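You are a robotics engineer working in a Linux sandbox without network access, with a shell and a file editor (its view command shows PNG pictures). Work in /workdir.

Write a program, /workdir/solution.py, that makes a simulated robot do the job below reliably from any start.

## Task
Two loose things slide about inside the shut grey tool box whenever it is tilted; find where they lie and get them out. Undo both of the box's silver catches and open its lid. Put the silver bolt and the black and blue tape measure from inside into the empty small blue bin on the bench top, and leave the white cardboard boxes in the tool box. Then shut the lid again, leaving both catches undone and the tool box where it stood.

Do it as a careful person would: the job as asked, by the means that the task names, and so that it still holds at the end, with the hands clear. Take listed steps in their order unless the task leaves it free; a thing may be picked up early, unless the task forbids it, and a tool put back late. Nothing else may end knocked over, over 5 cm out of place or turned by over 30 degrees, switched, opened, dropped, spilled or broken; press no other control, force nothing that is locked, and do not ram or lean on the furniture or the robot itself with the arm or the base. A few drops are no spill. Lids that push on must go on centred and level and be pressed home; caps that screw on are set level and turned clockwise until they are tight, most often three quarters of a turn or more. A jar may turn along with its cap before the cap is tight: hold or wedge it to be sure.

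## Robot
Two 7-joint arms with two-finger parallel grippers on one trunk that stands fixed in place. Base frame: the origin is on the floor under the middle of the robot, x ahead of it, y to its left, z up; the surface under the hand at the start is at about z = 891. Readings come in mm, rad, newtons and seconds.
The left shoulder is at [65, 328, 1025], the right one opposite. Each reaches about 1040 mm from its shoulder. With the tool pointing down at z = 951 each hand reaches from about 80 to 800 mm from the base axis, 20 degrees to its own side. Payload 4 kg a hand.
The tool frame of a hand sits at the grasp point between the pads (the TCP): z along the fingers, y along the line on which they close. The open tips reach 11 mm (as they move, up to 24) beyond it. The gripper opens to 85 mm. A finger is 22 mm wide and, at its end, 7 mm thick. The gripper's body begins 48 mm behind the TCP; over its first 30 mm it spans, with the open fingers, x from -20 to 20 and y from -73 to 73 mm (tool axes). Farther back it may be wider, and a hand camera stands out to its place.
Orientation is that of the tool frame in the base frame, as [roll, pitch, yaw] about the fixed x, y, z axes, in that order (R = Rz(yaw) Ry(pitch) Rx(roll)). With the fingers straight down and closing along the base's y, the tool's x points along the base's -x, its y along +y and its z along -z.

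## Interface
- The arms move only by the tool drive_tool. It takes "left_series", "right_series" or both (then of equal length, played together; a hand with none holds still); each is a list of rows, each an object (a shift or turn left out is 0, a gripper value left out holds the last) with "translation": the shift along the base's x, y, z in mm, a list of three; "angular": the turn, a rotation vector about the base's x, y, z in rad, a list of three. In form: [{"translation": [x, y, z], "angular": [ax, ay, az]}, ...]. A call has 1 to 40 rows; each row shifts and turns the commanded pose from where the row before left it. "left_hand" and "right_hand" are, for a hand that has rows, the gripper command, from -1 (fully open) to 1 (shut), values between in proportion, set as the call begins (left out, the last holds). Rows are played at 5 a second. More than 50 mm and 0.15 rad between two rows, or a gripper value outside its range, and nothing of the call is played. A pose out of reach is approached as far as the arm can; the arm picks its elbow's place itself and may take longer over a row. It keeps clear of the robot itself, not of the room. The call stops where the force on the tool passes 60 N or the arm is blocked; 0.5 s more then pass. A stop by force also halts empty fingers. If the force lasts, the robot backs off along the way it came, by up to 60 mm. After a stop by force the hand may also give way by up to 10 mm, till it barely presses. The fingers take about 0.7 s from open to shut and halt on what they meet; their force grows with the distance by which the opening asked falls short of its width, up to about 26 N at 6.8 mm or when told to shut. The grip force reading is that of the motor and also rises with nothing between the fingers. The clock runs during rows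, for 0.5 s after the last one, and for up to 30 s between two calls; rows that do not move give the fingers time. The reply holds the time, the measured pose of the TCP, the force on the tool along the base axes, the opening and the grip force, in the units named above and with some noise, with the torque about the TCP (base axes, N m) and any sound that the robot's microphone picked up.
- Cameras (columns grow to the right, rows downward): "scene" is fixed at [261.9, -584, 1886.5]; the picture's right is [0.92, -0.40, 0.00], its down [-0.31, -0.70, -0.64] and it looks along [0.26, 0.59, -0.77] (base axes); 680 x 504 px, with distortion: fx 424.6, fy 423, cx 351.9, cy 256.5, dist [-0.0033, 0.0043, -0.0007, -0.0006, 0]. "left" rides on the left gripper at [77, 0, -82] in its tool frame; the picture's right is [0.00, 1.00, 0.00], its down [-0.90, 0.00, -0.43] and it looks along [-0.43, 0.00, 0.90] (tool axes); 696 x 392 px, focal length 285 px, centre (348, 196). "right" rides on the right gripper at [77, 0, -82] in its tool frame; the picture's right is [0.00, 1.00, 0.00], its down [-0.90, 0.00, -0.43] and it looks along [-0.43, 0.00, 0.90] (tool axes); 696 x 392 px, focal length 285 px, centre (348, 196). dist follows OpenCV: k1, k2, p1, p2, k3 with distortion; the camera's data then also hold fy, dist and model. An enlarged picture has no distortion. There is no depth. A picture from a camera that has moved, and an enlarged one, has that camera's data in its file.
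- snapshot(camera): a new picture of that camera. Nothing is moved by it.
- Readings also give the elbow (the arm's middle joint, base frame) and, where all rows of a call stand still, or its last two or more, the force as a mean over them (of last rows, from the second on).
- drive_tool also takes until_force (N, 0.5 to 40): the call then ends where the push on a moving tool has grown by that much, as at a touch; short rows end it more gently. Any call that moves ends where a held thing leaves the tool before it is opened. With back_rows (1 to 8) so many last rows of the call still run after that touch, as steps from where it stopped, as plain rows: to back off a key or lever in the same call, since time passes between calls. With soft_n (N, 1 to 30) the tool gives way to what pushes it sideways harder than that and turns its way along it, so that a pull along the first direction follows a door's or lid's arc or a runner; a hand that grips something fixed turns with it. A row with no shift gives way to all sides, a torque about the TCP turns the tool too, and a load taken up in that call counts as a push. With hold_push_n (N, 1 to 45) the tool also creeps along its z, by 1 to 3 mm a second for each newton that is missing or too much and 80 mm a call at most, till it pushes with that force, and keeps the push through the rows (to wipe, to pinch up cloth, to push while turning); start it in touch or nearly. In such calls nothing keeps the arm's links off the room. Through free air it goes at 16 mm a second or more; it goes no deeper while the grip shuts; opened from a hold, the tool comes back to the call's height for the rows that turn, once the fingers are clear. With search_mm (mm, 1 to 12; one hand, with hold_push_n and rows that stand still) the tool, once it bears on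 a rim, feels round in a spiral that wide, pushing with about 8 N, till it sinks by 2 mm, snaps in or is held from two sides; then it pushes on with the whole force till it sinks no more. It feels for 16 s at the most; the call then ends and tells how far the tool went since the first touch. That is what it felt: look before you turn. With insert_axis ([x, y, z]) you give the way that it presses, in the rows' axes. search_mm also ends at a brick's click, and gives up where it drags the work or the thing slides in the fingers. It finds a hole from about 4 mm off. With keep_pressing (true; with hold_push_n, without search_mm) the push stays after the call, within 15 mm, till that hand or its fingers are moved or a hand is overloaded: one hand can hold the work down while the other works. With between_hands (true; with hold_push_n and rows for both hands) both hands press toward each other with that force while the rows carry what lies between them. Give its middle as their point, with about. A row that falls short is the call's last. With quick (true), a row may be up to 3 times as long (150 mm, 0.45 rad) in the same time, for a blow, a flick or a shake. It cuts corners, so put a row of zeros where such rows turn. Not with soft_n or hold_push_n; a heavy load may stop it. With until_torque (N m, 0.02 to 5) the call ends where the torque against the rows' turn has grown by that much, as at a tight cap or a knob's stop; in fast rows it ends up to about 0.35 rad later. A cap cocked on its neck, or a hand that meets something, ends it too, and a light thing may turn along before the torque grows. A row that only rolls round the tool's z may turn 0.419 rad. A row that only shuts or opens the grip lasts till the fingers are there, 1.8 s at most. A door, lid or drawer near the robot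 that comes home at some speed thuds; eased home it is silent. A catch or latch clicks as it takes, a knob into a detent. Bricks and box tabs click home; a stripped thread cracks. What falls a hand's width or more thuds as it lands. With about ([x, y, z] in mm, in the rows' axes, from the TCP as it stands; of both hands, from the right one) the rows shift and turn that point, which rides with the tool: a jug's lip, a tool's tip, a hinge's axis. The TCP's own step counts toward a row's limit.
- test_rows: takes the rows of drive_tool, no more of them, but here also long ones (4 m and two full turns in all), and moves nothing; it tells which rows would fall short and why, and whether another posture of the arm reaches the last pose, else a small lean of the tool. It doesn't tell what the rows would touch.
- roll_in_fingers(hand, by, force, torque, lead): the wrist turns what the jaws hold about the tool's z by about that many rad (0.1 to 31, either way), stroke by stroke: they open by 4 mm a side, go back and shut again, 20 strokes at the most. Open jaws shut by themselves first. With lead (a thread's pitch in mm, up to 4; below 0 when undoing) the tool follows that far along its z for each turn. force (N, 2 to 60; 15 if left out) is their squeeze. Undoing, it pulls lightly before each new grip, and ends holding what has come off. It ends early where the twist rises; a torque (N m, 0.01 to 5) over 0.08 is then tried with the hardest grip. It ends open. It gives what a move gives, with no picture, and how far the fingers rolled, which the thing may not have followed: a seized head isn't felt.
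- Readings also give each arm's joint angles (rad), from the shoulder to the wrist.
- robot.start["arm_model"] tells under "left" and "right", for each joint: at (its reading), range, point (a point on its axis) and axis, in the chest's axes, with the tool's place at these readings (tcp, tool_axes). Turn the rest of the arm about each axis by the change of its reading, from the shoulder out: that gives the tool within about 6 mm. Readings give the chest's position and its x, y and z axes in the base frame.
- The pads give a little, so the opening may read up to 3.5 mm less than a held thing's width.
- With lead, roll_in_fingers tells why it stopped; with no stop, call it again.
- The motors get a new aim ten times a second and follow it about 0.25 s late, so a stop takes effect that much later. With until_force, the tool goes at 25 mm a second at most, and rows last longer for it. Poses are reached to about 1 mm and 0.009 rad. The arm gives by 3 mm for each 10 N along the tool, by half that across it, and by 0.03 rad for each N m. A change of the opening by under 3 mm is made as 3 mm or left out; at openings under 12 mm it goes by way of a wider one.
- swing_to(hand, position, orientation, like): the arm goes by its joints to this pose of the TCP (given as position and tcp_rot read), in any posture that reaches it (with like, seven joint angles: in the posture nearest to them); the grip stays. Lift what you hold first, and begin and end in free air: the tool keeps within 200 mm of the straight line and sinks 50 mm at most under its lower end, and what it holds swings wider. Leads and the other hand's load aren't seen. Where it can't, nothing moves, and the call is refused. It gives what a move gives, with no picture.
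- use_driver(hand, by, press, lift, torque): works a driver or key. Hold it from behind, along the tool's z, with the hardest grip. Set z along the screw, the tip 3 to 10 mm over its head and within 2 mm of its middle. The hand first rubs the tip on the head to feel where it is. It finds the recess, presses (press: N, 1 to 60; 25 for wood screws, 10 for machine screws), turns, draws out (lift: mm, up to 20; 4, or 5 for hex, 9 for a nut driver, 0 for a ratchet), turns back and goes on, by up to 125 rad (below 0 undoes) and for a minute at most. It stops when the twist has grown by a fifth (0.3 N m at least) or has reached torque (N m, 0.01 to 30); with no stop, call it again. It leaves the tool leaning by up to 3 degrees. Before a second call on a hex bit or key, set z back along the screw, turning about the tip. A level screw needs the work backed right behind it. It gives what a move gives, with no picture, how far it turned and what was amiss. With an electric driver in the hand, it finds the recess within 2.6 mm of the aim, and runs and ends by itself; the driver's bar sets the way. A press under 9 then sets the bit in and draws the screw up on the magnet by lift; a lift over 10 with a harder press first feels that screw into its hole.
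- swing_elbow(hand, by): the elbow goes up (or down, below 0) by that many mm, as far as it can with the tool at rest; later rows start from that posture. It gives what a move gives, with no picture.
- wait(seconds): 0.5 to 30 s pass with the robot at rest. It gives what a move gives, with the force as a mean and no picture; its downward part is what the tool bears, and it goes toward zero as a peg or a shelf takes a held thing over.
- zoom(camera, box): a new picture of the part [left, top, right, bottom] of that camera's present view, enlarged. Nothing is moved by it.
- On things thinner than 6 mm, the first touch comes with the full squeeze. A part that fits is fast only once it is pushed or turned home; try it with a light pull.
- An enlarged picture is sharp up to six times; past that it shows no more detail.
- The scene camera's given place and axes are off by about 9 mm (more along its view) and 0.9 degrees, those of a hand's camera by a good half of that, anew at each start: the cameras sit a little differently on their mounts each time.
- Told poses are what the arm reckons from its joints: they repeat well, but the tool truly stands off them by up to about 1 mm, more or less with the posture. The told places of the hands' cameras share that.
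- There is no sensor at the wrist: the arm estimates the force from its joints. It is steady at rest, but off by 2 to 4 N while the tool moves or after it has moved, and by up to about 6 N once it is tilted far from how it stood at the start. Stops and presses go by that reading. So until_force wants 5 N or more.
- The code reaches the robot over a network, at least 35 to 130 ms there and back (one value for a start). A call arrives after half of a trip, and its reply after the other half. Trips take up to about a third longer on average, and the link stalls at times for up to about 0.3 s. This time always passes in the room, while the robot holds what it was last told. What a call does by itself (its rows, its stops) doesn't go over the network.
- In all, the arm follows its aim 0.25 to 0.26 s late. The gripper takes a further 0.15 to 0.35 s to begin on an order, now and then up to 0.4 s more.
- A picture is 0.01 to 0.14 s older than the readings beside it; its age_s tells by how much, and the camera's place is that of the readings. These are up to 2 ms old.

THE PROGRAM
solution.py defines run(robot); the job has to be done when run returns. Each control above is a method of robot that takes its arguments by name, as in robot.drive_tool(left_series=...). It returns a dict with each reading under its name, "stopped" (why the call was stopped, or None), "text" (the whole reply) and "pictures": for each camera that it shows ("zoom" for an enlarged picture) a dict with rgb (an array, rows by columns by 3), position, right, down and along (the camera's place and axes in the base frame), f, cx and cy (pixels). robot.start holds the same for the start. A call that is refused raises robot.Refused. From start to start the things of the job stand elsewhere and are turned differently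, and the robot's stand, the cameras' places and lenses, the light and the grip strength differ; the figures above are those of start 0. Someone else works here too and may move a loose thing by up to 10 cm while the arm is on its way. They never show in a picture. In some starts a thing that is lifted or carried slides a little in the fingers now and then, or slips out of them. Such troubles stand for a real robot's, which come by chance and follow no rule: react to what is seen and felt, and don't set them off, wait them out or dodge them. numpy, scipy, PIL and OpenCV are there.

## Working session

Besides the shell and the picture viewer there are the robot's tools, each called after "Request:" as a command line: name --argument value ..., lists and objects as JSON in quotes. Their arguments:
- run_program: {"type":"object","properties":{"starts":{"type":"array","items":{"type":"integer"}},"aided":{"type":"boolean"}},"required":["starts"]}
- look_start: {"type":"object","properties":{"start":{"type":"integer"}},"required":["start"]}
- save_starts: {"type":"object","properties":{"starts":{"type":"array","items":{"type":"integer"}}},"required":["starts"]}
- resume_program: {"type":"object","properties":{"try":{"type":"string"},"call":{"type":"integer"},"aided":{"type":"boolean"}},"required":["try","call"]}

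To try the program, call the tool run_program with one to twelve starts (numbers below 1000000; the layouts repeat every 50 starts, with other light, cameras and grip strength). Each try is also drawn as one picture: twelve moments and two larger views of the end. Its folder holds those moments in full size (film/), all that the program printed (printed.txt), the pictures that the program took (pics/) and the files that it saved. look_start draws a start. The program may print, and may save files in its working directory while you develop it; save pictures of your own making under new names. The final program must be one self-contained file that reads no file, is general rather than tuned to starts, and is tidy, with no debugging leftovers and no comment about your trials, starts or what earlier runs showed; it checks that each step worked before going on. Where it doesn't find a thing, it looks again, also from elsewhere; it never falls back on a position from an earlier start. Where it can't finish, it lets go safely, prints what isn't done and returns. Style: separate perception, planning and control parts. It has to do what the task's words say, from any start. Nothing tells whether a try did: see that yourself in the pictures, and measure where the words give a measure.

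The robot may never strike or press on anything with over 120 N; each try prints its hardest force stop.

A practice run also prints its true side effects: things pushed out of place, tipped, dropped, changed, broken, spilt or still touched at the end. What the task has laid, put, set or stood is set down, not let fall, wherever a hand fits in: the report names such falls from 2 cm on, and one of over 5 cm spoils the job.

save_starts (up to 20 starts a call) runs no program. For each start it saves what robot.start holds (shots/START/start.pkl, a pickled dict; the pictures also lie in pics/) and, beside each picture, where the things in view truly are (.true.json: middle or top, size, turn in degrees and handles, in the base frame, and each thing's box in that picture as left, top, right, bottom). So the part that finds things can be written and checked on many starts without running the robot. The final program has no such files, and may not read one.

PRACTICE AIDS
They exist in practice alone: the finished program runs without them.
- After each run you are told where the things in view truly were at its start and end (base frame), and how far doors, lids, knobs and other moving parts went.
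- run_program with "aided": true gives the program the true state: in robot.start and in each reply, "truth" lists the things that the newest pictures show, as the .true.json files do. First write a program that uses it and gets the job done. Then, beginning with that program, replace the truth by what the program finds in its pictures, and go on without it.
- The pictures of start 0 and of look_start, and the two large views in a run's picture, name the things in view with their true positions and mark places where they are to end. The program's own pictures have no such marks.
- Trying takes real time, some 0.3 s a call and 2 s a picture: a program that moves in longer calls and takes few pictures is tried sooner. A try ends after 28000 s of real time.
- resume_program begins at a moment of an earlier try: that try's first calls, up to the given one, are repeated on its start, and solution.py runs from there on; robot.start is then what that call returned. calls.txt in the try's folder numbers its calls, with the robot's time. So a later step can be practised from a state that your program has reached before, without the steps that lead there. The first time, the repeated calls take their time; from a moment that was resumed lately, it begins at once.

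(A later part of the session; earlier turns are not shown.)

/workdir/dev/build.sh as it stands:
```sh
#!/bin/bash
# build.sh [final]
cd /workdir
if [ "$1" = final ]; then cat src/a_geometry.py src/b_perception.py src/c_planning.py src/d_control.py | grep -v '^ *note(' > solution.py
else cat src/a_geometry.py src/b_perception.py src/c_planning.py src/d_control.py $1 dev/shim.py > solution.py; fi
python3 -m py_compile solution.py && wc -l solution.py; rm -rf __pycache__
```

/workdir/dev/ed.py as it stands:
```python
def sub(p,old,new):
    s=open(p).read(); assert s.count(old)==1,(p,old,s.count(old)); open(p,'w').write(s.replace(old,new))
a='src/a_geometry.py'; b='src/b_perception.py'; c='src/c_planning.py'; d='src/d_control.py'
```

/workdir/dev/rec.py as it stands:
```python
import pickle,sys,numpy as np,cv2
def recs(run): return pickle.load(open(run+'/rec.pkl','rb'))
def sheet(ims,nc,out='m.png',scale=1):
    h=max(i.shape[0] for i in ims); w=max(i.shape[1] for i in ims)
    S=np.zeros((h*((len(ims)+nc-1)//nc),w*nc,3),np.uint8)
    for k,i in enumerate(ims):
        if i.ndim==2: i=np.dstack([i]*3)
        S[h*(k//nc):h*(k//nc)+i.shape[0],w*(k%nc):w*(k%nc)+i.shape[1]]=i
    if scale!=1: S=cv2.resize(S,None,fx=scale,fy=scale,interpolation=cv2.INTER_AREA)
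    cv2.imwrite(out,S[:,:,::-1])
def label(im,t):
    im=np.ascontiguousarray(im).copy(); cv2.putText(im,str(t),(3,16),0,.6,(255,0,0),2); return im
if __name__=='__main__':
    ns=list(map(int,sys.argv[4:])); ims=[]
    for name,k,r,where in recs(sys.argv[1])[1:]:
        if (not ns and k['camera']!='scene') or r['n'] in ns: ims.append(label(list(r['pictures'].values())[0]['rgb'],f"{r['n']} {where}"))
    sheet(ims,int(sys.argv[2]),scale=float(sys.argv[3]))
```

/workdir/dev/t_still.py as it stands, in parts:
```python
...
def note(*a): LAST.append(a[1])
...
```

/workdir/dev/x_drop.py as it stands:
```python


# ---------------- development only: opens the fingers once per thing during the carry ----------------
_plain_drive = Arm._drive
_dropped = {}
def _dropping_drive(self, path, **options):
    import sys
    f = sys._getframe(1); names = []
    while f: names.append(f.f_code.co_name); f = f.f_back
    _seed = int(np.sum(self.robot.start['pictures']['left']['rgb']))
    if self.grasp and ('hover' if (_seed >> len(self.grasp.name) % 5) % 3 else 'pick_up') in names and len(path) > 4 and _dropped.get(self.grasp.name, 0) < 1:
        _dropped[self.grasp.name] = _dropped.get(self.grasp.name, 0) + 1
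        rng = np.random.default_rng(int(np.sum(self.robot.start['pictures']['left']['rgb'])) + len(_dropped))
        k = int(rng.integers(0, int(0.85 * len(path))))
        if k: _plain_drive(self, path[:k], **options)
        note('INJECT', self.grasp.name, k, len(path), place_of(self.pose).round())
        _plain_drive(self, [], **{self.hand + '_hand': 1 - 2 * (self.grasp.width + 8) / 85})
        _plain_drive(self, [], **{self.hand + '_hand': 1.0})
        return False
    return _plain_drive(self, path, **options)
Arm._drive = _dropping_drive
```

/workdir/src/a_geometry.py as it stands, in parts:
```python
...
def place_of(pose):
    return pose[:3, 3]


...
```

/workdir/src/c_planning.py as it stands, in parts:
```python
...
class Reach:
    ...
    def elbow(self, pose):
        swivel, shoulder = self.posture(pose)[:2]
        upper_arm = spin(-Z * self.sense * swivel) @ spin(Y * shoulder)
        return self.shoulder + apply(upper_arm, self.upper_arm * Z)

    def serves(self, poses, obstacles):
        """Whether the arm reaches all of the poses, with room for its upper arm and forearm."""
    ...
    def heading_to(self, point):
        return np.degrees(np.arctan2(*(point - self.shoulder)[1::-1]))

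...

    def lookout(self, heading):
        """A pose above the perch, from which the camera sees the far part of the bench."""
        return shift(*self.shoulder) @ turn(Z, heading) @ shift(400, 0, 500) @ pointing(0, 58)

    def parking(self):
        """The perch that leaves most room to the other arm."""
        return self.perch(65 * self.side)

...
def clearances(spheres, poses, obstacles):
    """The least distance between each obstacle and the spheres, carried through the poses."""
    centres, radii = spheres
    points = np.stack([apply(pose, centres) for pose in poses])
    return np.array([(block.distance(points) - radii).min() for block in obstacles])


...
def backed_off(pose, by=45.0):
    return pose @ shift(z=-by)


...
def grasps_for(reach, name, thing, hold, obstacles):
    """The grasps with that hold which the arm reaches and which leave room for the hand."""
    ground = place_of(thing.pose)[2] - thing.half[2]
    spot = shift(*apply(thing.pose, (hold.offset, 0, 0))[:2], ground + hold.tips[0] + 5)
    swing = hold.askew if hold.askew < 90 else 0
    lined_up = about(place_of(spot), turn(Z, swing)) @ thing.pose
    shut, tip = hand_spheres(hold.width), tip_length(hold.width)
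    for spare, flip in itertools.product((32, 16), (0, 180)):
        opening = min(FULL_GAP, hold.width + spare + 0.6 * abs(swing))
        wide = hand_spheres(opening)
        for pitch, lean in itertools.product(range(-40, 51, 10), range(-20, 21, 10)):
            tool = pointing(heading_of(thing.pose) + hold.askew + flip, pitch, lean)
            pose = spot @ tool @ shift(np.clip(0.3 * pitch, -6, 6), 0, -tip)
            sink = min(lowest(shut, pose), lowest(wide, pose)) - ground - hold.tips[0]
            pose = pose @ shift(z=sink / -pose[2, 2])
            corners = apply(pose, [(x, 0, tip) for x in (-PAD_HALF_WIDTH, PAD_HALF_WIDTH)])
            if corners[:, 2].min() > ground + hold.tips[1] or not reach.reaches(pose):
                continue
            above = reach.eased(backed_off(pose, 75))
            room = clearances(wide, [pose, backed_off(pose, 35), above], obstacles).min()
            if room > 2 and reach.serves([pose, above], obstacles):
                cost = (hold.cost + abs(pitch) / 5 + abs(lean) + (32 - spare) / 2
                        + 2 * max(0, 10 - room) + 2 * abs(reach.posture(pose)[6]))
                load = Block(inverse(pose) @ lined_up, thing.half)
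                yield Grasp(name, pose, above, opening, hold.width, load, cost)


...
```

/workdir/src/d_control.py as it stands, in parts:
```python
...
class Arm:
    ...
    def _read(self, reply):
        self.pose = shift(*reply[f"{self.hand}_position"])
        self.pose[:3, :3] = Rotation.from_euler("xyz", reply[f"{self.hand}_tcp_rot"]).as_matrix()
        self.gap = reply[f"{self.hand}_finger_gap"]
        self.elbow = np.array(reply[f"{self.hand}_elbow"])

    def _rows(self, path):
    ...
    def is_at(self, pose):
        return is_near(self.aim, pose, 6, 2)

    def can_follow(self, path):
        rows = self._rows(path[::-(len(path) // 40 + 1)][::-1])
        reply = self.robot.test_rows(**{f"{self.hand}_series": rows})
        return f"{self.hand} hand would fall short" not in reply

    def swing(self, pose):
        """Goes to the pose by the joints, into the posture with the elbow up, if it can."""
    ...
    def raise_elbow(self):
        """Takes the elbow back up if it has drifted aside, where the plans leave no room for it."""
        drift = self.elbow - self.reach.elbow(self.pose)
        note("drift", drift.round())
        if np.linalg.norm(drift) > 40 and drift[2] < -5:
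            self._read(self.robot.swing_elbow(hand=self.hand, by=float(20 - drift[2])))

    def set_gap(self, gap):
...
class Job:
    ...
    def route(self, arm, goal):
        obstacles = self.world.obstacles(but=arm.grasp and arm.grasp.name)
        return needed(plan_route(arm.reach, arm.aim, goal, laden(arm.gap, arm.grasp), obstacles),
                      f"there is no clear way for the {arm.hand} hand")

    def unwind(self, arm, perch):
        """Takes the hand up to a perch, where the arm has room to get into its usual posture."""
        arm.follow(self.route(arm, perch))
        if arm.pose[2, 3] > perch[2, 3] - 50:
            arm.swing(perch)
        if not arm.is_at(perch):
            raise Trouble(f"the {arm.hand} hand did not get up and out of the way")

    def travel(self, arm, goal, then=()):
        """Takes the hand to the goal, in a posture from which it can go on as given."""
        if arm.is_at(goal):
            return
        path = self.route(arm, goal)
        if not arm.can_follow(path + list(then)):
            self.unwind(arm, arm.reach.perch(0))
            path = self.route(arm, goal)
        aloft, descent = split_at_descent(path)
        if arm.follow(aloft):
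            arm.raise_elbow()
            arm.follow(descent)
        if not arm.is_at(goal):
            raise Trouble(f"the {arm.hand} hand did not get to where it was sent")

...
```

Request:
run_program --starts '[304,305,307,312,221,329]' --aided true

```text
start 304: the program ran to its end; ended at 513 s after 227 calls; force stops 0; side effects: none; picture: runs/021_start304/film.png
truly, at the start (base frame, mm): left tool box catch middle [484.0, 310.0, 1009.0], turned to 0.0 degrees (shut 0.0, open 80.0); right tool box catch middle [484.0, 90.0, 1009.0], turned to 0.0 degrees (shut 0.0, open 80.0); tool box lid middle [598.0, 200.0, 1057.0], turned to -0.0 degrees (shut 0.0, open 105.0); small storage bin middle [423.0, -210.0, 966.0], turned -13.0 degrees; tool box middle [603.0, 200.0, 954.0], turned -90.0 degrees
truly, at the end (base frame, mm): left tool box catch middle [470.0, 310.0, 979.0], turned to 80.0 degrees (shut 0.0, open 80.0); right tool box catch middle [471.0, 90.0, 979.0], turned to 80.0 degrees (shut 0.0, open 80.0); tool box lid middle [599.0, 201.0, 1057.0], turned to -0.0 degrees (shut 0.0, open 105.0); small storage bin middle [423.0, -210.0, 966.0], turned -13.0 degrees; tape measure middle [413.0, -254.0, 911.0], turned -122.0 degrees
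truly, parts that move: left tool box catch turns from 0 (shut) to 80 (open) degrees: 0 at the start, 0 to 80 on the way, 80 at the end; right tool box catch turns from 0 (shut) to 80 (open) degrees: 0 at the start, 0 to 80 on the way, 80 at the end; tool box lid turns from 0 (shut) to 105 (open) degrees: -0 at the start, -0 to 105 on the way, -0 at the end
While trying to put the bolt into the bin: injected drop of the bolt.
While trying to put the bolt into the bin: no hand can get at the bolt.
While trying to put the bolt into the bin: no hand can get at the bolt.
While trying to put the tape measure into the bin: injected drop of the tape measure.
While trying to put the tape measure into the bin: the tape measure is not where it was.
All steps are done. The tool box stands 2 mm and 0 degrees from where it stood.

start 305: the program ran to its end; ended at 593 s after 275 calls; force stops 0; side effects: none; picture: runs/021_start305/film.png
truly, at the start (base frame, mm): left tool box catch middle [484.0, 360.0, 1009.0], turned to 0.0 degrees (shut 0.0, open 80.0); right tool box catch middle [484.0, 140.0, 1009.0], turned to 0.0 degrees (shut 0.0, open 80.0); tool box lid middle [598.0, 250.0, 1057.0], turned to -0.0 degrees (shut 0.0, open 105.0); small storage bin middle [379.0, -175.0, 966.0], turned 0.0 degrees
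truly, at the end (base frame, mm): left tool box catch middle [470.0, 362.0, 979.0], turned to 80.0 degrees (shut 0.0, open 80.0); right tool box catch middle [468.0, 142.0, 979.0], turned to 79.7 degrees (shut 0.0, open 80.0); tool box lid middle [597.0, 251.0, 1057.0], turned to -0.0 degrees (shut 0.0, open 105.0); small storage bin middle [379.0, -175.0, 966.0], turned 0.0 degrees; tape measure middle [380.0, -218.0, 928.0], turned -110.0 degrees
truly, parts that move: left tool box catch turns from 0 (shut) to 80 (open) degrees: 0 at the start, 0 to 80 on the way, 80 at the end; right tool box catch turns from 0 (shut) to 80 (open) degrees: 0 at the start, 0 to 79.7 on the way, 79.7 at the end; tool box lid turns from 0 (shut) to 105 (open) degrees: -0 at the start, -0 to 105 on the way, -0 at the end
While trying to put the bolt into the bin: injected drop of the bolt.
While trying to put the tape measure into the bin: injected drop of the tape measure.
While trying to put the tape measure into the bin: the hand met something on its way to the tape measure.
While trying to put the tape measure into the bin: the hand met something on its way to the tape measure.
While trying to put the tape measure into the bin: the hand met something on its way to the tape measure.
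While trying to put the tape measure into the bin: the hand met something on its way to the tape measure.
All steps are done. The tool box stands 2 mm and 0 degrees from where it stood.

start 307: the program ran to its end; ended at 357 s after 186 calls; force stops 0; side effects: none; picture: runs/021_start307/film.png
truly, at the start (base frame, mm): left tool box catch middle [434.0, 310.0, 1009.0], turned to 0.0 degrees (shut 0.0, open 80.0); right tool box catch middle [434.0, 90.0, 1009.0], turned to 0.0 degrees (shut 0.0, open 80.0); tool box lid middle [548.0, 200.0, 1057.0], turned to -0.0 degrees (shut 0.0, open 105.0); small storage bin middle [362.0, -243.0, 966.0], turned 2.0 degrees; tool box middle [553.0, 200.0, 954.0], turned -90.0 degrees
truly, at the end (base frame, mm): left tool box catch middle [418.0, 309.0, 979.0], turned to 80.0 degrees (shut 0.0, open 80.0); right tool box catch middle [418.0, 89.0, 979.0], turned to 80.0 degrees (shut 0.0, open 80.0); tool box lid middle [546.0, 199.0, 1057.0], turned to -0.0 degrees (shut 0.0, open 105.0); bolt middle [360.0, -280.0, 902.0], turned -3.0 degrees; small storage bin middle [362.0, -243.0, 966.0], turned 2.0 degrees; tape measure middle [360.0, -199.0, 928.0], turned -68.0 degrees
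truly, parts that move: left tool box catch turns from 0 (shut) to 80 (open) degrees: 0 at the start, 0 to 80 on the way, 80 at the end; right tool box catch turns from 0 (shut) to 80 (open) degrees: 0 at the start, 0 to 80 on the way, 80 at the end; tool box lid turns from 0 (shut) to 105 (open) degrees: -0 at the start, -0 to 105 on the way, -0 at the end
While trying to put the bolt into the bin: injected drop of the bolt.
While trying to put the tape measure into the bin: injected drop of the tape measure.
All steps are done. The tool box stands 2 mm and 0 degrees from where it stood.

start 312: the program ran to its end; ended at 319 s after 160 calls; force stops 0; side effects: none; picture: runs/021_start312/film.png
truly, at the start (base frame, mm): left tool box catch middle [434.0, 310.0, 1009.0], turned to 0.0 degrees (shut 0.0, open 80.0); right tool box catch middle [434.0, 90.0, 1009.0], turned to 0.0 degrees (shut 0.0, open 80.0); tool box lid middle [548.0, 200.0, 1057.0], turned to -0.0 degrees (shut 0.0, open 105.0); small storage bin middle [333.0, -380.0, 966.0], turned -175.0 degrees; tool box middle [553.0, 200.0, 954.0], turned -90.0 degrees
truly, at the end (base frame, mm): left tool box catch middle [418.0, 309.0, 979.0], turned to 80.0 degrees (shut 0.0, open 80.0); right tool box catch middle [419.0, 89.0, 979.0], turned to 80.0 degrees (shut 0.0, open 80.0); tool box lid middle [547.0, 199.0, 1057.0], turned to -0.0 degrees (shut 0.0, open 105.0); bolt middle [331.0, -353.0, 904.0], turned -87.0 degrees; small storage bin middle [333.0, -380.0, 966.0], turned -175.0 degrees; tape measure middle [337.0, -441.0, 911.0], turned -106.0 degrees
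truly, parts that move: left tool box catch turns from 0 (shut) to 80 (open) degrees: 0 at the start, 0 to 80 on the way, 80 at the end; right tool box catch turns from 0 (shut) to 80 (open) degrees: 0 at the start, 0 to 80 on the way, 80 at the end; tool box lid turns from 0 (shut) to 105 (open) degrees: -0 at the start, -0 to 105 on the way, -0 at the end
While trying to put the tape measure into the bin: injected drop of the tape measure.
All steps are done. The tool box stands 2 mm and 0 degrees from where it stood.

start 221: the program ran to its end; ended at 312 s after 173 calls; force stops 0; side effects: none; picture: runs/021_start221/film.png
truly, at the start (base frame, mm): left tool box catch middle [484.0, 260.0, 1009.0], turned to 0.0 degrees (shut 0.0, open 80.0); right tool box catch middle [484.0, 40.0, 1009.0], turned to 0.0 degrees (shut 0.0, open 80.0); tool box lid middle [598.0, 150.0, 1057.0], turned to -0.0 degrees (shut 0.0, open 105.0); small storage bin middle [422.0, -304.0, 966.0], turned 10.0 degrees; tool box middle [603.0, 150.0, 954.0], turned -90.0 degrees
truly, at the end (base frame, mm): left tool box catch middle [467.0, 259.0, 979.0], turned to 80.0 degrees (shut 0.0, open 80.0); right tool box catch middle [468.0, 39.0, 979.0], turned to 80.0 degrees (shut 0.0, open 80.0); tool box lid middle [596.0, 149.0, 1057.0], turned to -0.0 degrees (shut 0.0, open 105.0); bolt middle [417.0, -276.0, 901.0], turned -82.0 degrees; small storage bin middle [422.0, -304.0, 966.0], turned 10.0 degrees; tape measure middle [430.0, -352.0, 928.0], turned -79.0 degrees
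truly, parts that move: left tool box catch turns from 0 (shut) to 80 (open) degrees: 0 at the start, 0 to 80 on the way, 80 at the end; right tool box catch turns from 0 (shut) to 80 (open) degrees: 0 at the start, 0 to 80 on the way, 80 at the end; tool box lid turns from 0 (shut) to 105 (open) degrees: -0 at the start, -0 to 105 on the way, -0 at the end
While trying to put the bolt into the bin: the bolt slipped out of the fingers.
While trying to put the tape measure into the bin: injected drop of the tape measure.
All steps are done. The tool box stands 2 mm and 1 degrees from where it stood.

start 329: the program ran to its end; ended at 389 s after 184 calls; force stops 0; side effects: none; picture: runs/021_start329/film.png
truly, at the start (base frame, mm): left tool box catch middle [534.0, 310.0, 1009.0], turned to 0.0 degrees (shut 0.0, open 80.0); right tool box catch middle [534.0, 90.0, 1009.0], turned to 0.0 degrees (shut 0.0, open 80.0); tool box lid middle [648.0, 200.0, 1057.0], turned to -0.0 degrees (shut 0.0, open 105.0); small storage bin middle [474.0, -432.0, 966.0], turned -175.0 degrees; tool box middle [653.0, 200.0, 954.0], turned -90.0 degrees
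truly, at the end (base frame, mm): left tool box catch middle [517.0, 309.0, 979.0], turned to 80.0 degrees (shut 0.0, open 80.0); right tool box catch middle [518.0, 89.0, 979.0], turned to 80.0 degrees (shut 0.0, open 80.0); tool box lid middle [646.0, 199.0, 1057.0], turned to -0.0 degrees (shut 0.0, open 105.0); bolt middle [472.0, -389.0, 903.0], turned -62.0 degrees; small storage bin middle [474.0, -432.0, 966.0], turned -175.0 degrees; tape measure middle [477.0, -474.0, 928.0], turned 113.0 degrees
truly, parts that move: left tool box catch turns from 0 (shut) to 80 (open) degrees: 0 at the start, 0 to 80 on the way, 80 at the end; right tool box catch turns from 0 (shut) to 80 (open) degrees: 0 at the start, 0 to 80 on the way, 80 at the end; tool box lid turns from 0 (shut) to 105 (open) degrees: -0 at the start, -0 to 105 on the way, -0 at the end
While trying to put the bolt into the bin: injected drop of the bolt.
All steps are done. The tool box stands 2 mm and 0 degrees from where it stood.
```

```bash
cd /workdir && grep -c leant runs/021*/log.txt; for r in runs/021*; do echo $r $(grep -c raise_elbow $r/log.txt); done; grep -h "/drag" runs/021*/log.txt | cut -c1-230; echo; grep -n "pick_up/follow\|pick_up/look\|INJECT" runs/021_start305/log.txt | sed 's/ q \[[^]]*\]//; s/carry_out.move.//' | cut -c1-260
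```

```text
runs/021_start221/log.txt:0
runs/021_start304/log.txt:0
runs/021_start305/log.txt:0
runs/021_start307/log.txt:0
runs/021_start312/log.txt:2
runs/021_start329/log.txt:0
runs/021_start221 6
runs/021_start304 14
runs/021_start305 7
runs/021_start307 4
runs/021_start312 8
runs/021_start329 16
163 carry_out/move/drag/set_gap l t 377.3 [503.2, 30.5, 1085.3] F [0.8, -0.3, -0.2] gap 0.0 26.5 q [0.49, 0.51, -0.43, 1.13, 0.45, 1.5, -1.38] 
165 carry_out/move/drag/travel/follow l t 379.7 [558.7, 74.9, 1062.0] F [1.6, 1.0, 1.3] gap 0.0 26.2 q [0.09, 0.65, -0.53, 1.0, 0.08, 1.5, -1.03] 
166 carry_out/move/drag/travel/raise_elbow l t 380.9 [558.7, 74.8, 1062.2] F [1.4, -0.3, 0.0] gap 0.0 26.3 q [0.17, 0.62, -0.36, 1.0, -0.04, 1.5, -0.96] ['left hand out of reach, approached as far as the arm can: row 1']
167 carry_out/move/drag/travel/follow l t 382.1 [558.5, 75.0, 1008.3] F [2.4, 0.7, 1.2] gap 0.0 26.4 q [0.16, 0.64, -0.35, 1.15, -0.04, 1.34, -0.94] 
168 carry_out/move/drag/follow l t 386.3 [553.7, 56.0, 931.5] F [1.0, 1.0, 1.1] gap 0.0 26.4 q [0.19, 0.7, -0.34, 1.29, -0.03, 1.13, -0.94] ["stopped in row 4 (left hand): the force on the tool changed by as much as was asked; the
169 carry_out/move/drag/follow l t 391.3 [554.2, 180.3, 931.1] F [1.1, -3.7, 9.8] gap 0.0 26.8 q [-0.06, 0.62, -0.34, 1.44, -0.06, 1.11, -0.7] 
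170 carry_out/move/drag/follow l t 392.7 [557.8, 201.7, 997.1] F [0.0, 0.4, -0.2] gap 0.0 26.5 q [-0.08, 0.57, -0.33, 1.3, -0.07, 1.31, -0.68] 
85 carry_out/move/drag/set_gap l t 169.5 [485.3, 67.2, 1085.6] F [1.8, -1.0, 0.7] gap 0.0 35.2 q [0.62, 0.38, -0.11, 1.29, 0.27, 1.4, -1.27] 
87 carry_out/move/drag/travel/follow l t 172.1 [547.2, 123.1, 1061.2] F [-0.2, 0.0, -0.1] gap 0.0 35.6 q [0.2, 0.75, -0.16, 0.76, -0.15, 1.86, -0.87] 
88 carry_out/move/drag/travel/follow l t 173.3 [547.2, 123.0, 1005.1] F [0.7, -0.2, 0.4] gap 0.0 35.7 q [0.19, 0.76, -0.16, 0.93, -0.14, 1.69, -0.84] 
89 carry_out/move/drag/follow l t 177.4 [524.5, 110.4, 935.8] F [0.1, 0.1, 0.6] gap 0.0 34.8 q [0.21, 0.76, -0.16, 1.17, -0.15, 1.46, -0.82] ["stopped in row 3 (left hand): the force on the tool changed by as much as was asked; th
90 carry_out/move/drag/follow l t 180.4 [521.8, 158.3, 924.2] F [3.7, -1.5, 1.2] gap 0.0 35.7 q [0.13, 0.74, -0.15, 1.24, -0.14, 1.43, -0.74] 
91 carry_out/move/drag/follow l t 181.8 [543.5, 170.5, 993.5] F [0.9, -1.2, -1.1] gap 0.0 34.8 q [0.12, 0.72, -0.14, 1.03, -0.14, 1.64, -0.75] 

102:69 pick_up/look/picture {'camera': 'left'} [('bolt', [600.0, 200.0, 904.0], -90.0, 0), ('small sto', [379.0, -175.0, 966.0], 0.0, 0), ('tape meas', [600.0, 292.0, 928.0], -90.0, 1)]
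104:70 pick_up/follow l t 125.0 [600.9, 203.2, 920.9] F [0.7, 1.0, 0.0] gap 42.5 0.1 
106:72 pick_up/follow l t 130.7 [412.6, 204.7, 1088.8] F [2.2, -0.3, -0.3] gap 9.7 43.6 
109:INJECT bolt [-72.0, -150.0, 130.0, 60.0, 0]
150:102 pick_up/look/picture {'camera': 'left'} [('bolt', [533.0, 119.0, 904.0], -19.0, 0), ('small sto', [379.0, -175.0, 966.0], 0.0, 0), ('tape meas', [599.0, 292.0, 928.0], -90.0, 1)]
154:105 pick_up/look/picture {'camera': 'left'} [('bolt', [533.0, 119.0, 904.0], -19.0, 0), ('small sto', [379.0, -175.0, 966.0], 0.0, 0), ('tape meas', [599.0, 292.0, 928.0], -90.0, 1)]
159:109 pick_up/follow l t 221.2 [533.0, 124.5, 923.1] F [0.8, 0.5, 2.5] gap 54.4 0.7 
161:111 pick_up/follow l t 226.5 [410.0, 126.0, 1089.8] F [1.2, -0.8, -1.7] gap 9.7 43.8 
193:135 pick_up/look/picture {'camera': 'left'} [('small sto', [379.0, -175.0, 966.0], 0.0, 0), ('tape meas', [599.0, 292.0, 928.0], -90.0, 1)]
196:136 pick_up/follow l t 276.3 [598.5, 293.2, 936.4] F [0.0, -1.0, 0.1] gap 64.4 0.1 
198:138 pick_up/follow l t 282.3 [412.6, 296.1, 1104.8] F [2.5, -0.6, -3.1] gap 32.0 43.0 
201:INJECT tape measure [-60.0, 10.0, 130.0, 0.0, 30.0]
221:155 pick_up/look/picture {'camera': 'left'} [('small sto', [379.0, -175.0, 966.0], 0.0, 0), ('tape meas', [544.0, 260.0, 928.0], -90.0, 1)]
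224:156 pick_up/follow l t 322.5 [564.1, 247.0, 973.6] F [1.6, -0.5, 1.2] gap 47.5 0.9 ["stopped in row 3 (left hand): the force on the tool changed by as much as was asked; the commanded pose now lies on the row's line, as far along as the tool got"]
226:158 pick_up/follow l t 324.6 [579.6, 232.8, 1009.8] F [0.0, 0.1, -1.8] gap 47.5 0.1 
242:169 pick_up/look/picture {'camera': 'left'} [('small sto', [379.0, -175.0, 966.0], 0.0, 0), ('tape meas', [544.0, 260.0, 928.0], -90.0, 1)]
245:170 pick_up/follow l t 353.8 [566.5, 274.7, 970.8] F [0.0, 1.0, 0.3] gap 47.5 0.5 ["stopped in row 3 (left hand): the force on the tool changed by as much as was asked; the commanded pose now lies on the row's line, as far along as the tool got"]
247:172 pick_up/follow l t 355.8 [580.2, 290.9, 1010.0] F [0.8, -0.5, -1.9] gap 47.5 0.1 
265:183 pick_up/look/picture {'camera': 'left'} [('small sto', [379.0, -175.0, 966.0], 0.0, 0), ('tape meas', [544.0, 260.0, 928.0], -89.0, 1)]
268:184 pick_up/follow l t 383.3 [565.9, 236.5, 969.0] F [1.0, -1.1, 0.8] gap 47.5 0.0 ["stopped in row 3 (left hand): the force on the tool changed by as much as was asked; the commanded pose now lies on the row's line, as far along as the tool got"]
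270:186 pick_up/follow l t 385.3 [580.6, 215.7, 1005.0] F [0.9, -0.9, -0.6] gap 47.5 0.1 
288:197 pick_up/look/picture {'camera': 'left'} [('small sto', [379.0, -175.0, 966.0], 0.0, 0), ('tape meas', [542.0, 262.0, 928.0], -90.0, 1)]
291:198 pick_up/follow l t 417.2 [564.1, 269.9, 971.9] F [0.5, 0.5, 0.3] gap 47.5 0.6 ["stopped in row 3 (left hand): the force on the tool changed by as much as was asked; the commanded pose now lies on the row's line, as far along as the tool got"]
293:200 pick_up/follow l t 419.3 [579.9, 277.6, 1013.0] F [0.5, -0.5, -0.6] gap 47.5 0.2 
309:211 pick_up/look/picture {'camera': 'left'} [('small sto', [379.0, -175.0, 966.0], 0.0, 0), ('tape meas', [542.0, 262.0, 928.0], -90.0, 1)]
312:212 pick_up/follow l t 449.9 [543.1, 262.8, 930.3] F [2.1, -0.4, 0.0] gap 85.3 0.1 
314:214 pick_up/follow l t 455.3 [413.3, 264.4, 1097.9] F [1.4, -1.2, -3.2] gap 72.0 43.5 
342:236 pick_up/look/picture {'camera': 'right'} [('bolt', [376.0, -114.0, 904.0], -110.0, 0), ('small sto', [379.0, -175.0, 966.0], 0.0, 0), ('tape meas', [558.0, -68.0, 924.0], -45.0, 1)]
345:237 pick_up/follow r t 522.6 [560.4, -68.0, 932.9] F [-1.0, 0.7, 0.5] gap 64.4 0.0 
347:239 pick_up/follow r t 525.9 [560.0, -68.3, 1007.9] F [-1.9, -0.3, -3.5] gap 32.0 44.2 
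```

```bash
cd /workdir && grep -B9 -A3 leant runs/021_start312/log.txt | sed 's/carry_out.move.//' | cut -c1-250; grep -B3 -A5 "drag/set_gap\|^91 \|^170 " runs/021_start304/log.txt runs/021_start305/log.txt | grep -h "picture" | cut -c1-200 | sed 's/carry_out.*picture//'; python3 dev/rec.py runs/021_start305 2 1 83 84 102 155 169 211
```

```text
drift [-20.  27.  -6.]
97 pick_up/travel/follow r t 191.9 [548.8, 218.6, 1007.5] F [3.1, -2.1, -1.5] gap 64.3 0.1 q [-2.32, -0.99, -2.56, 0.48, -0.78, 1.54, 0.99] 
98 pick_up/look/picture {'camera': 'right'} [('small sto', [333.0, -380.0, 966.0], -175.0, 0), ('tape meas', [549.0, 241.0, 928.0], -90.0, 1)]
tape 0.85 [548. 240. 895.]
tape 0.43 [554. 236. 895.]
99 pick_up/follow r t 196.1 [548.8, 244.2, 937.7] F [2.5, -0.2, -0.8] gap 64.3 0.1 q [-2.27, -1.07, -2.55, 0.56, -0.81, 1.41, 1.03] 
100 pick_up/set_gap r t 198.1 [549.3, 244.1, 938.2] F [1.7, 1.4, 0.8] gap 32.0 20.3 q [-2.28, -1.07, -2.54, 0.54, -0.81, 1.42, 1.02] 
101 pick_up/follow r t 202.1 [362.4, 219.9, 1106.0] F [1.8, -0.1, -4.0] gap 32.0 19.2 q [-1.9, -0.62, -2.44, 0.95, -0.66, 1.46, 0.88] 
102 follow r t 204.7 [356.0, -45.3, 1085.0] F [3.0, 1.0, -1.9] gap 32.0 19.8 q [-2.44, -0.54, -2.49, 1.33, -0.73, 1.95, 1.36] 
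103 follow r t 209.0 [360.0, -44.8, 1004.9] F [5.1, 0.0, -1.5] gap 32.0 19.8 q [-2.44, -0.6, -2.51, 1.48, -0.73, 1.75, 1.5] ['the right forearm leant on something, up to 42 N', 'hardest press of base, trunk or arm so far: 31 N', 'stops so far: 1', 's
INJECT tape measure [-200.0, -250.0, 70.0, 0.0, 35.0]
104 set_gap r t 210.4 [359.2, -44.5, 1005.2] F [4.1, 0.2, 1.1] gap 71.5 0.0 q [-2.44, -0.6, -2.51, 1.49, -0.73, 1.75, 1.5] ['the right forearm leant on something, up to 4 N', 'hardest press of base, trunk or arm so far: 31 N', 'stops so far: 1']
105 follow r t 211.8 [354.4, -46.1, 1085.0] F [2.5, -0.9, 1.3] gap 71.5 0.0 q [-2.44, -0.53, -2.5, 1.34, -0.73, 1.94, 1.36] ['hardest press of base, trunk or arm so far: 31 N', 'stops so far: 1']
106 set_gap r t 213.6 [354.5, -46.1, 1084.8] F [2.5, -0.9, 1.3] gap 0.0 15.8 q [-2.44, -0.53, -2.5, 1.34, -0.73, 1.94, 1.36] ['hardest press of base, trunk or arm so far: 31 N', 'stops so far: 1']
107 carry_out/let_go/release/set_gap r t 215.0 [354.5, -46.1, 1084.8] F [2.4, -0.9, 1.3] gap 48.3 0.0 q [-2.44, -0.53, -2.5, 1.34, -0.73, 1.94, 1.36] ['hardest press of base, trunk or arm so far: 31 N', 'stops so far: 1']
runs/021_start304/log.txt-92  {'camera': 'left'} [('bolt', [547.0, 55.0, 904.0], -94.0, 0), ('small sto', [423.0, -210.0, 966.0], -13.0, 0), ('tape meas', [
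runs/021_start304/log.txt-162  {'camera': 'left'} [('bolt', [552.0, 54.0, 904.0], -93.0, 0), ('small sto', [423.0, -210.0, 966.0], -13.0, 0), ('tape meas', 
runs/021_start304/log.txt-173  {'camera': 'left'} [('bolt', [551.0, 178.0, 904.0], -94.0, 0), ('small sto', [423.0, -210.0, 966.0], 
runs/021_start305/log.txt-84  {'camera': 'left'} [('bolt', [533.0, 94.0, 902.0], -37.0, 60), ('small sto', [379.0, -175.0, 966.0], 0.0, 0)]
runs/021_start305/log.txt-94  {'camera': 'left'} [('bolt', [533.0, 119.0, 904.0], -19.0, 0), ('small sto', [379.0, -175.0, 966.0], 0
runs/021_start305/log.txt-169  {'camera': 'left'} [('small sto', [379.0, -175.0, 966.0], 0.0, 0), ('tape meas', [544.0, 260.0, 928.0], -90.0, 1)]
runs/021_start305/log.txt-175  {'camera': 'left'} [('small sto', [379.0, -175.0, 966.0], 0.0, 0), ('tape meas', [544.0, 260.0, 928.0
```

View /workdir/m.png

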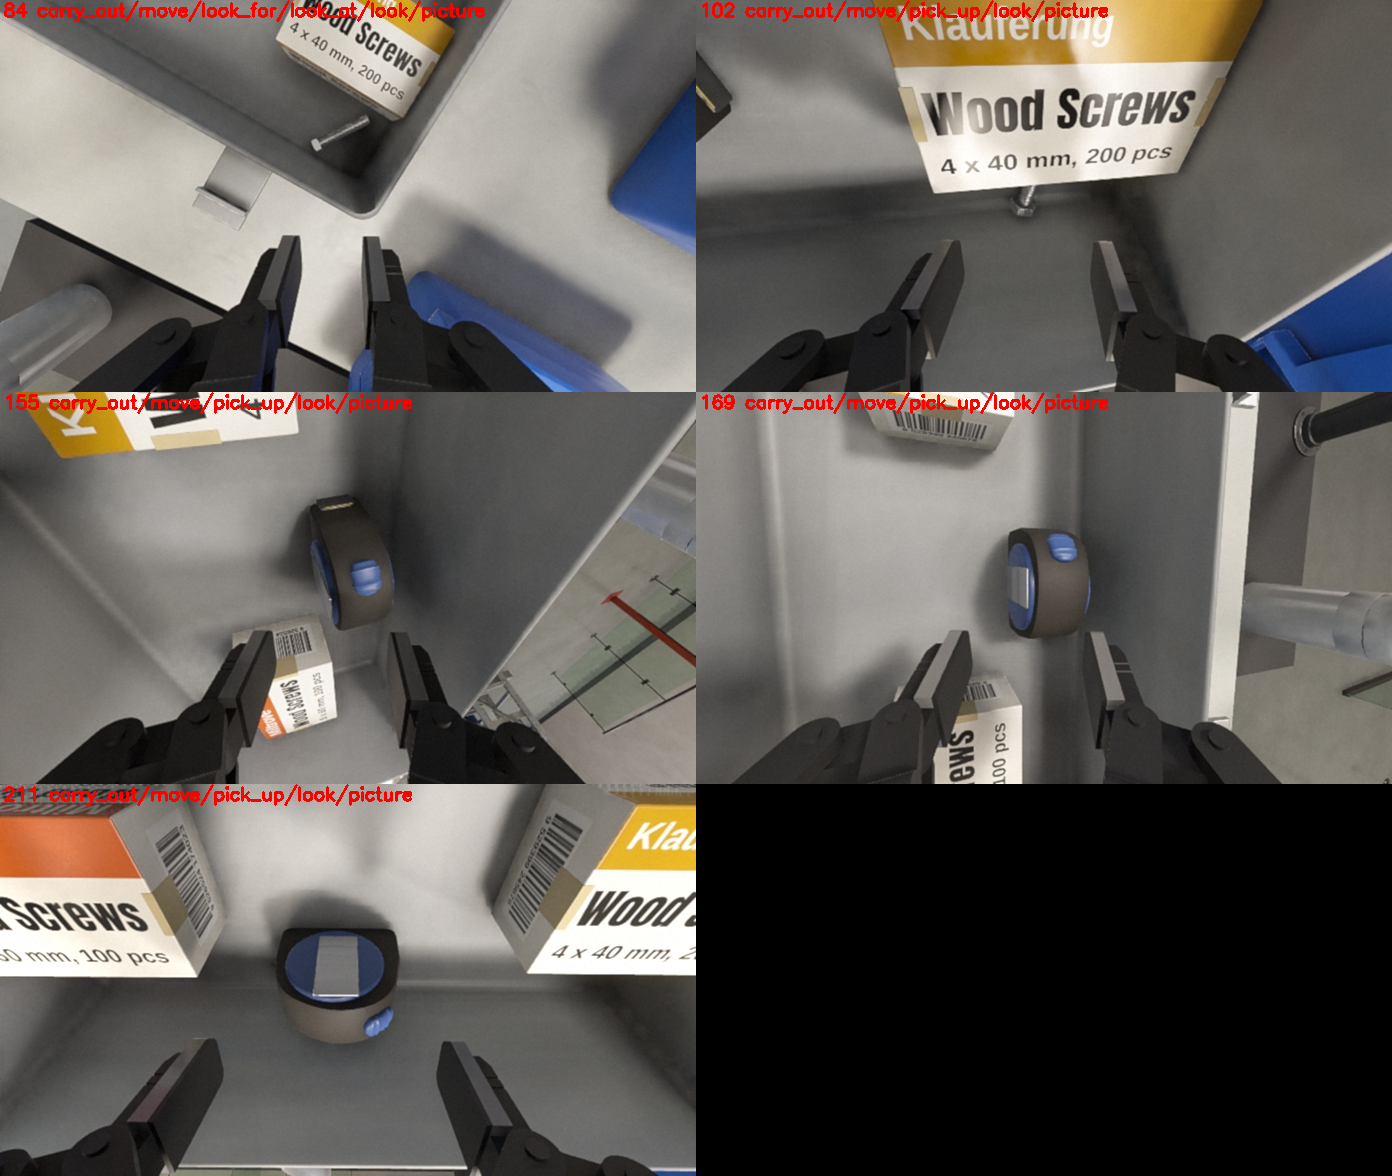

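```bash
cd /workdir && cat > /tmp/e.py <<'E'
exec(open('dev/ed.py').read())
sub(c,'''            room = clearances(wide, [pose, backed_off(pose, 35), above], obstacles).min()
            if room > 2 and reach.serves([pose, above], obstacles):
''','''            way = [above, backed_off(pose, 35), pose]
            room = clearances(wide, way, obstacles).min()
            if room > 2 and clearances(wide, way, [thing]).min() > 0.5 and reach.serves(way, obstacles):
''')
E
python3 /tmp/e.py; for r in 312 329; do grep -B2 raise_elbow runs/021_start$r/log.txt | sed 's/carry_out.*travel.//; s/F \[.*gap [0-9. ]*//; s/\[.\(left\|right\) hand out of.*/OOR/; s/\[.hardest.*//' | grep -v "^--" | awk '{printf "%s | ", $0} NR%3==0{print ""}' | sed 's/ t [0-9.]* / /g; s/raise_elbow . \[[^]]*\]/->/' | cut -c1-200; done
```

```text
16 follow l [323.3, 200.9, 1191.8] q [-0.05, -0.52, -0.46, 1.88, 0.04, 1.12, -0.43]  | drift [-129. -148.  -23.] | 17 -> q [0.51, -0.42, -0.26, 1.89, 0.36, 1.2, -0.82] OOR | 
30 follow l [325.1, 199.0, 1193.4] q [0.45, -0.42, -0.28, 1.88, 0.33, 1.18, -0.77]  | drift [-73. -59.  -6.] | 31 -> q [0.51, -0.42, -0.25, 1.88, 0.36, 1.19, -0.81] OOR | 
91 follow r [537.7, 177.1, 1105.1] q [-2.29, -0.88, -2.32, 0.43, -0.9, 1.71, 0.97]  | drift [-29.  49. -19.] | 92 -> q [-2.4, -0.84, -2.89, 0.44, -0.41, 1.62, 0.88] OOR | 
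123 follow r [338.4, -436.5, 1092.1] q [-1.67, 0.51, -1.84, 1.71, 0.42, 1.55, 1.11]  | drift [ -25. -201.  -51.] | 124 -> q [-1.9, 0.13, -1.58, 1.71, 0.06, 1.44, 1.62] OOR | 
129 follow r [312.1, -371.0, 1255.5] q [-2.16, 0.2, -2.09, 1.27, 0.01, 1.92, 1.23]  | drift [-16. -73.  -6.] | 130 -> q [-2.23, 0.18, -2.12, 1.27, -0.01, 1.92, 1.27] OOR | 
133 follow r [315.8, -488.8, 1091.9] q [-1.99, 0.34, -1.58, 1.69, 0.1, 1.46, 1.57]  | drift [ -75. -109.  -23.] | 134 -> q [-1.9, 0.14, -1.24, 1.69, -0.1, 1.47, 1.83] OOR | 
143 follow l [690.9, 200.7, 1274.8] q [-0.13, 0.53, -0.99, 0.81, 0.82, 1.41, -0.53]  | drift [ 48.  80. -22.] | 144 -> q [0.06, 0.43, -0.47, 0.82, 0.46, 1.31, -0.39] OOR | 
154 follow l [325.1, 199.1, 1191.3] q [0.12, -0.48, -0.42, 1.89, 0.15, 1.12, -0.58]  | drift [-114. -114.  -16.] | 155 -> q [0.49, -0.42, -0.27, 1.89, 0.36, 1.18, -0.82] OOR | 
34 follow l [500.2, 90.3, 1085.6] q [0.13, 0.28, -0.68, 1.56, 0.52, 1.1, -0.94]  | drift [41. 46. -6.] | 35 -> q [0.16, 0.27, -0.63, 1.56, 0.5, 1.1, -0.93] OOR | 
63 follow l [597.8, 203.1, 1074.0] q [-0.0, 0.45, -0.44, 1.26, 0.28, 1.25, -0.43]  | drift [17. 50. -5.] | 64 -> q [-0.0, 0.45, -0.44, 1.26, 0.28, 1.25, -0.43] OOR | 
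69 follow r [575.9, 157.7, 1075.8] q [-2.07, -1.01, -1.77, 0.46, -0.94, 1.65, -1.4]  | drift [-46.  74. -53.] | 70 -> q [-2.23, -0.88, -2.83, 0.48, 0.01, 1.52, -1.61] OOR | 
74 follow r [636.1, 138.3, 1040.6] q [-2.4, -0.94, -2.59, 0.47, -0.54, 1.48, -2.01]  | drift [-23.  38. -11.] | 75 -> q [-2.42, -0.93, -2.73, 0.47, -0.41, 1.46, -2.04] OOR | 
90 follow l [579.4, 204.1, 1196.7] q [-0.36, 0.36, -1.05, 1.2, 0.57, 1.36, -0.59]  | drift [ 47.  86. -16.] | 91 -> q [-0.15, 0.28, -0.66, 1.21, 0.37, 1.3, -0.47] OOR | 
96 follow r [519.5, 157.1, 1083.6] q [-2.02, -0.99, -1.75, 0.45, -0.93, 1.79, -1.1]  | drift [-47.  71. -52.] | 97 -> q [-2.17, -0.86, -2.81, 0.47, -0.01, 1.66, -1.31] OOR | 
101 follow r [602.4, 109.7, 1044.0] q [-2.56, -0.96, -2.6, 0.46, -0.87, 1.7, -1.0]  | drift [-17.  40. -10.] | 102 -> q [-2.59, -0.94, -2.77, 0.46, -0.72, 1.67, -1.03] OOR | 
109 follow r [470.1, -398.1, 1093.8] q [-3.03, -0.45, -2.21, 1.35, -0.63, 1.78, -0.32]  | drift [ 60.  92. -22.] | 110 -> q [-3.03, -0.45, -2.21, 1.35, -0.63, 1.78, -0.32] OOR | 
113 follow r [469.4, -392.0, 1244.9] q [-2.4, -0.41, -1.92, 0.98, -0.05, 1.81, -1.08]  | drift [ 16. 114. -25.] | 114 -> q [-2.77, -0.27, -2.69, 1.0, 0.28, 1.83, -1.33] OOR | 
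117 follow r [472.1, -399.8, 1094.4] q [-3.05, -0.45, -2.24, 1.35, -0.63, 1.77, -0.33]  | drift [ 58.  89. -20.] | 118 -> q [-3.05, -0.45, -2.24, 1.35, -0.63, 1.77, -0.33] OOR | 
122 follow r [471.5, -393.2, 1243.2] q [-2.36, -0.54, -1.59, 0.97, -0.28, 1.86, -0.92]  | drift [ 43. 150. -49.] | 123 -> q [-2.69, -0.29, -2.52, 0.98, 0.21, 1.83, -1.29] OOR | 
126 follow r [466.3, -333.5, 1084.5] q [-2.5, -0.29, -2.44, 1.49, 0.07, 1.4, -1.46]  | drift [-6. 70. -7.] | 127 -> q [-2.61, -0.27, -2.58, 1.48, 0.1, 1.41, -1.49] OOR | 
132 follow l [579.6, 205.8, 1197.2] q [-0.35, 0.36, -1.03, 1.2, 0.56, 1.36, -0.59]  | drift [ 45.  85. -15.] | 133 -> q [-0.13, 0.27, -0.63, 1.21, 0.36, 1.3, -0.46] OOR | 
138 follow r [618.1, 160.8, 1095.6] q [0.45, 0.99, -1.12, 0.43, 0.8, 1.5, 0.75]  | drift [ 59. -46. -37.] | 139 -> q [0.55, 0.89, -0.38, 0.45, 0.11, 1.42, 0.9] OOR | 
163 follow l [579.0, 203.9, 1196.9] q [-0.34, 0.36, -1.03, 1.2, 0.56, 1.36, -0.59]  | drift [ 45.  84. -15.] | 164 -> q [-0.19, 0.29, -0.73, 1.21, 0.4, 1.31, -0.49] OOR | 
168 follow l [785.5, 201.7, 1269.7] q [0.03, 0.6, -0.58, 0.67, 0.64, 1.18, -0.4]  | drift [ 22.  51. -10.] | 169 -> q [0.11, 0.58, -0.36, 0.68, 0.46, 1.15, -0.34] OOR | 
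```

```bash
cd /workdir && cat > /tmp/e.py <<'E'
exec(open('dev/ed.py').read())
sub(d,'''        drift = self.elbow - self.reach.elbow(self.pose)
        note("drift", drift.round())
        if np.linalg.norm(drift) > 40 and drift[2] < -5:
            self._read(self.robot.swing_elbow(hand=self.hand, by=float(20 - drift[2])))
''','''        sag = self.reach.elbow(self.pose)[2] - self.elbow_height
        if sag > 10:
            self._read(self.robot.swing_elbow(hand=self.hand, by=float(sag + 20)))
''')
sub(d,'''        self.elbow = np.array(reply[f"{self.hand}_elbow"])
''','''        self.elbow_height = reply[f"{self.hand}_elbow"][2]
''')
sub(d,'''            return
        path = self.route(arm, goal)
        if not arm.can_follow(path + list(then)):
            self.unwind(arm, arm.reach.perch(0))
''','''            return
        perch = arm.reach.perch_toward(place_of(goal))
        if arm.is_at(arm.reach.parking()):
            arm.swing(perch)
        path = self.route(arm, goal)
        if not arm.can_follow(path + list(then)):
            self.unwind(arm, perch)
''')
sub(c,'''    def lookout(self, heading):
''','''    def perch_toward(self, point):
        return self.perch(np.clip(self.heading_to(point), -45, 45))

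    def lookout(self, heading):
''')
E
python3 /tmp/e.py; dev/build.sh dev/x_drop.py
```

```text
1872 solution.py
```

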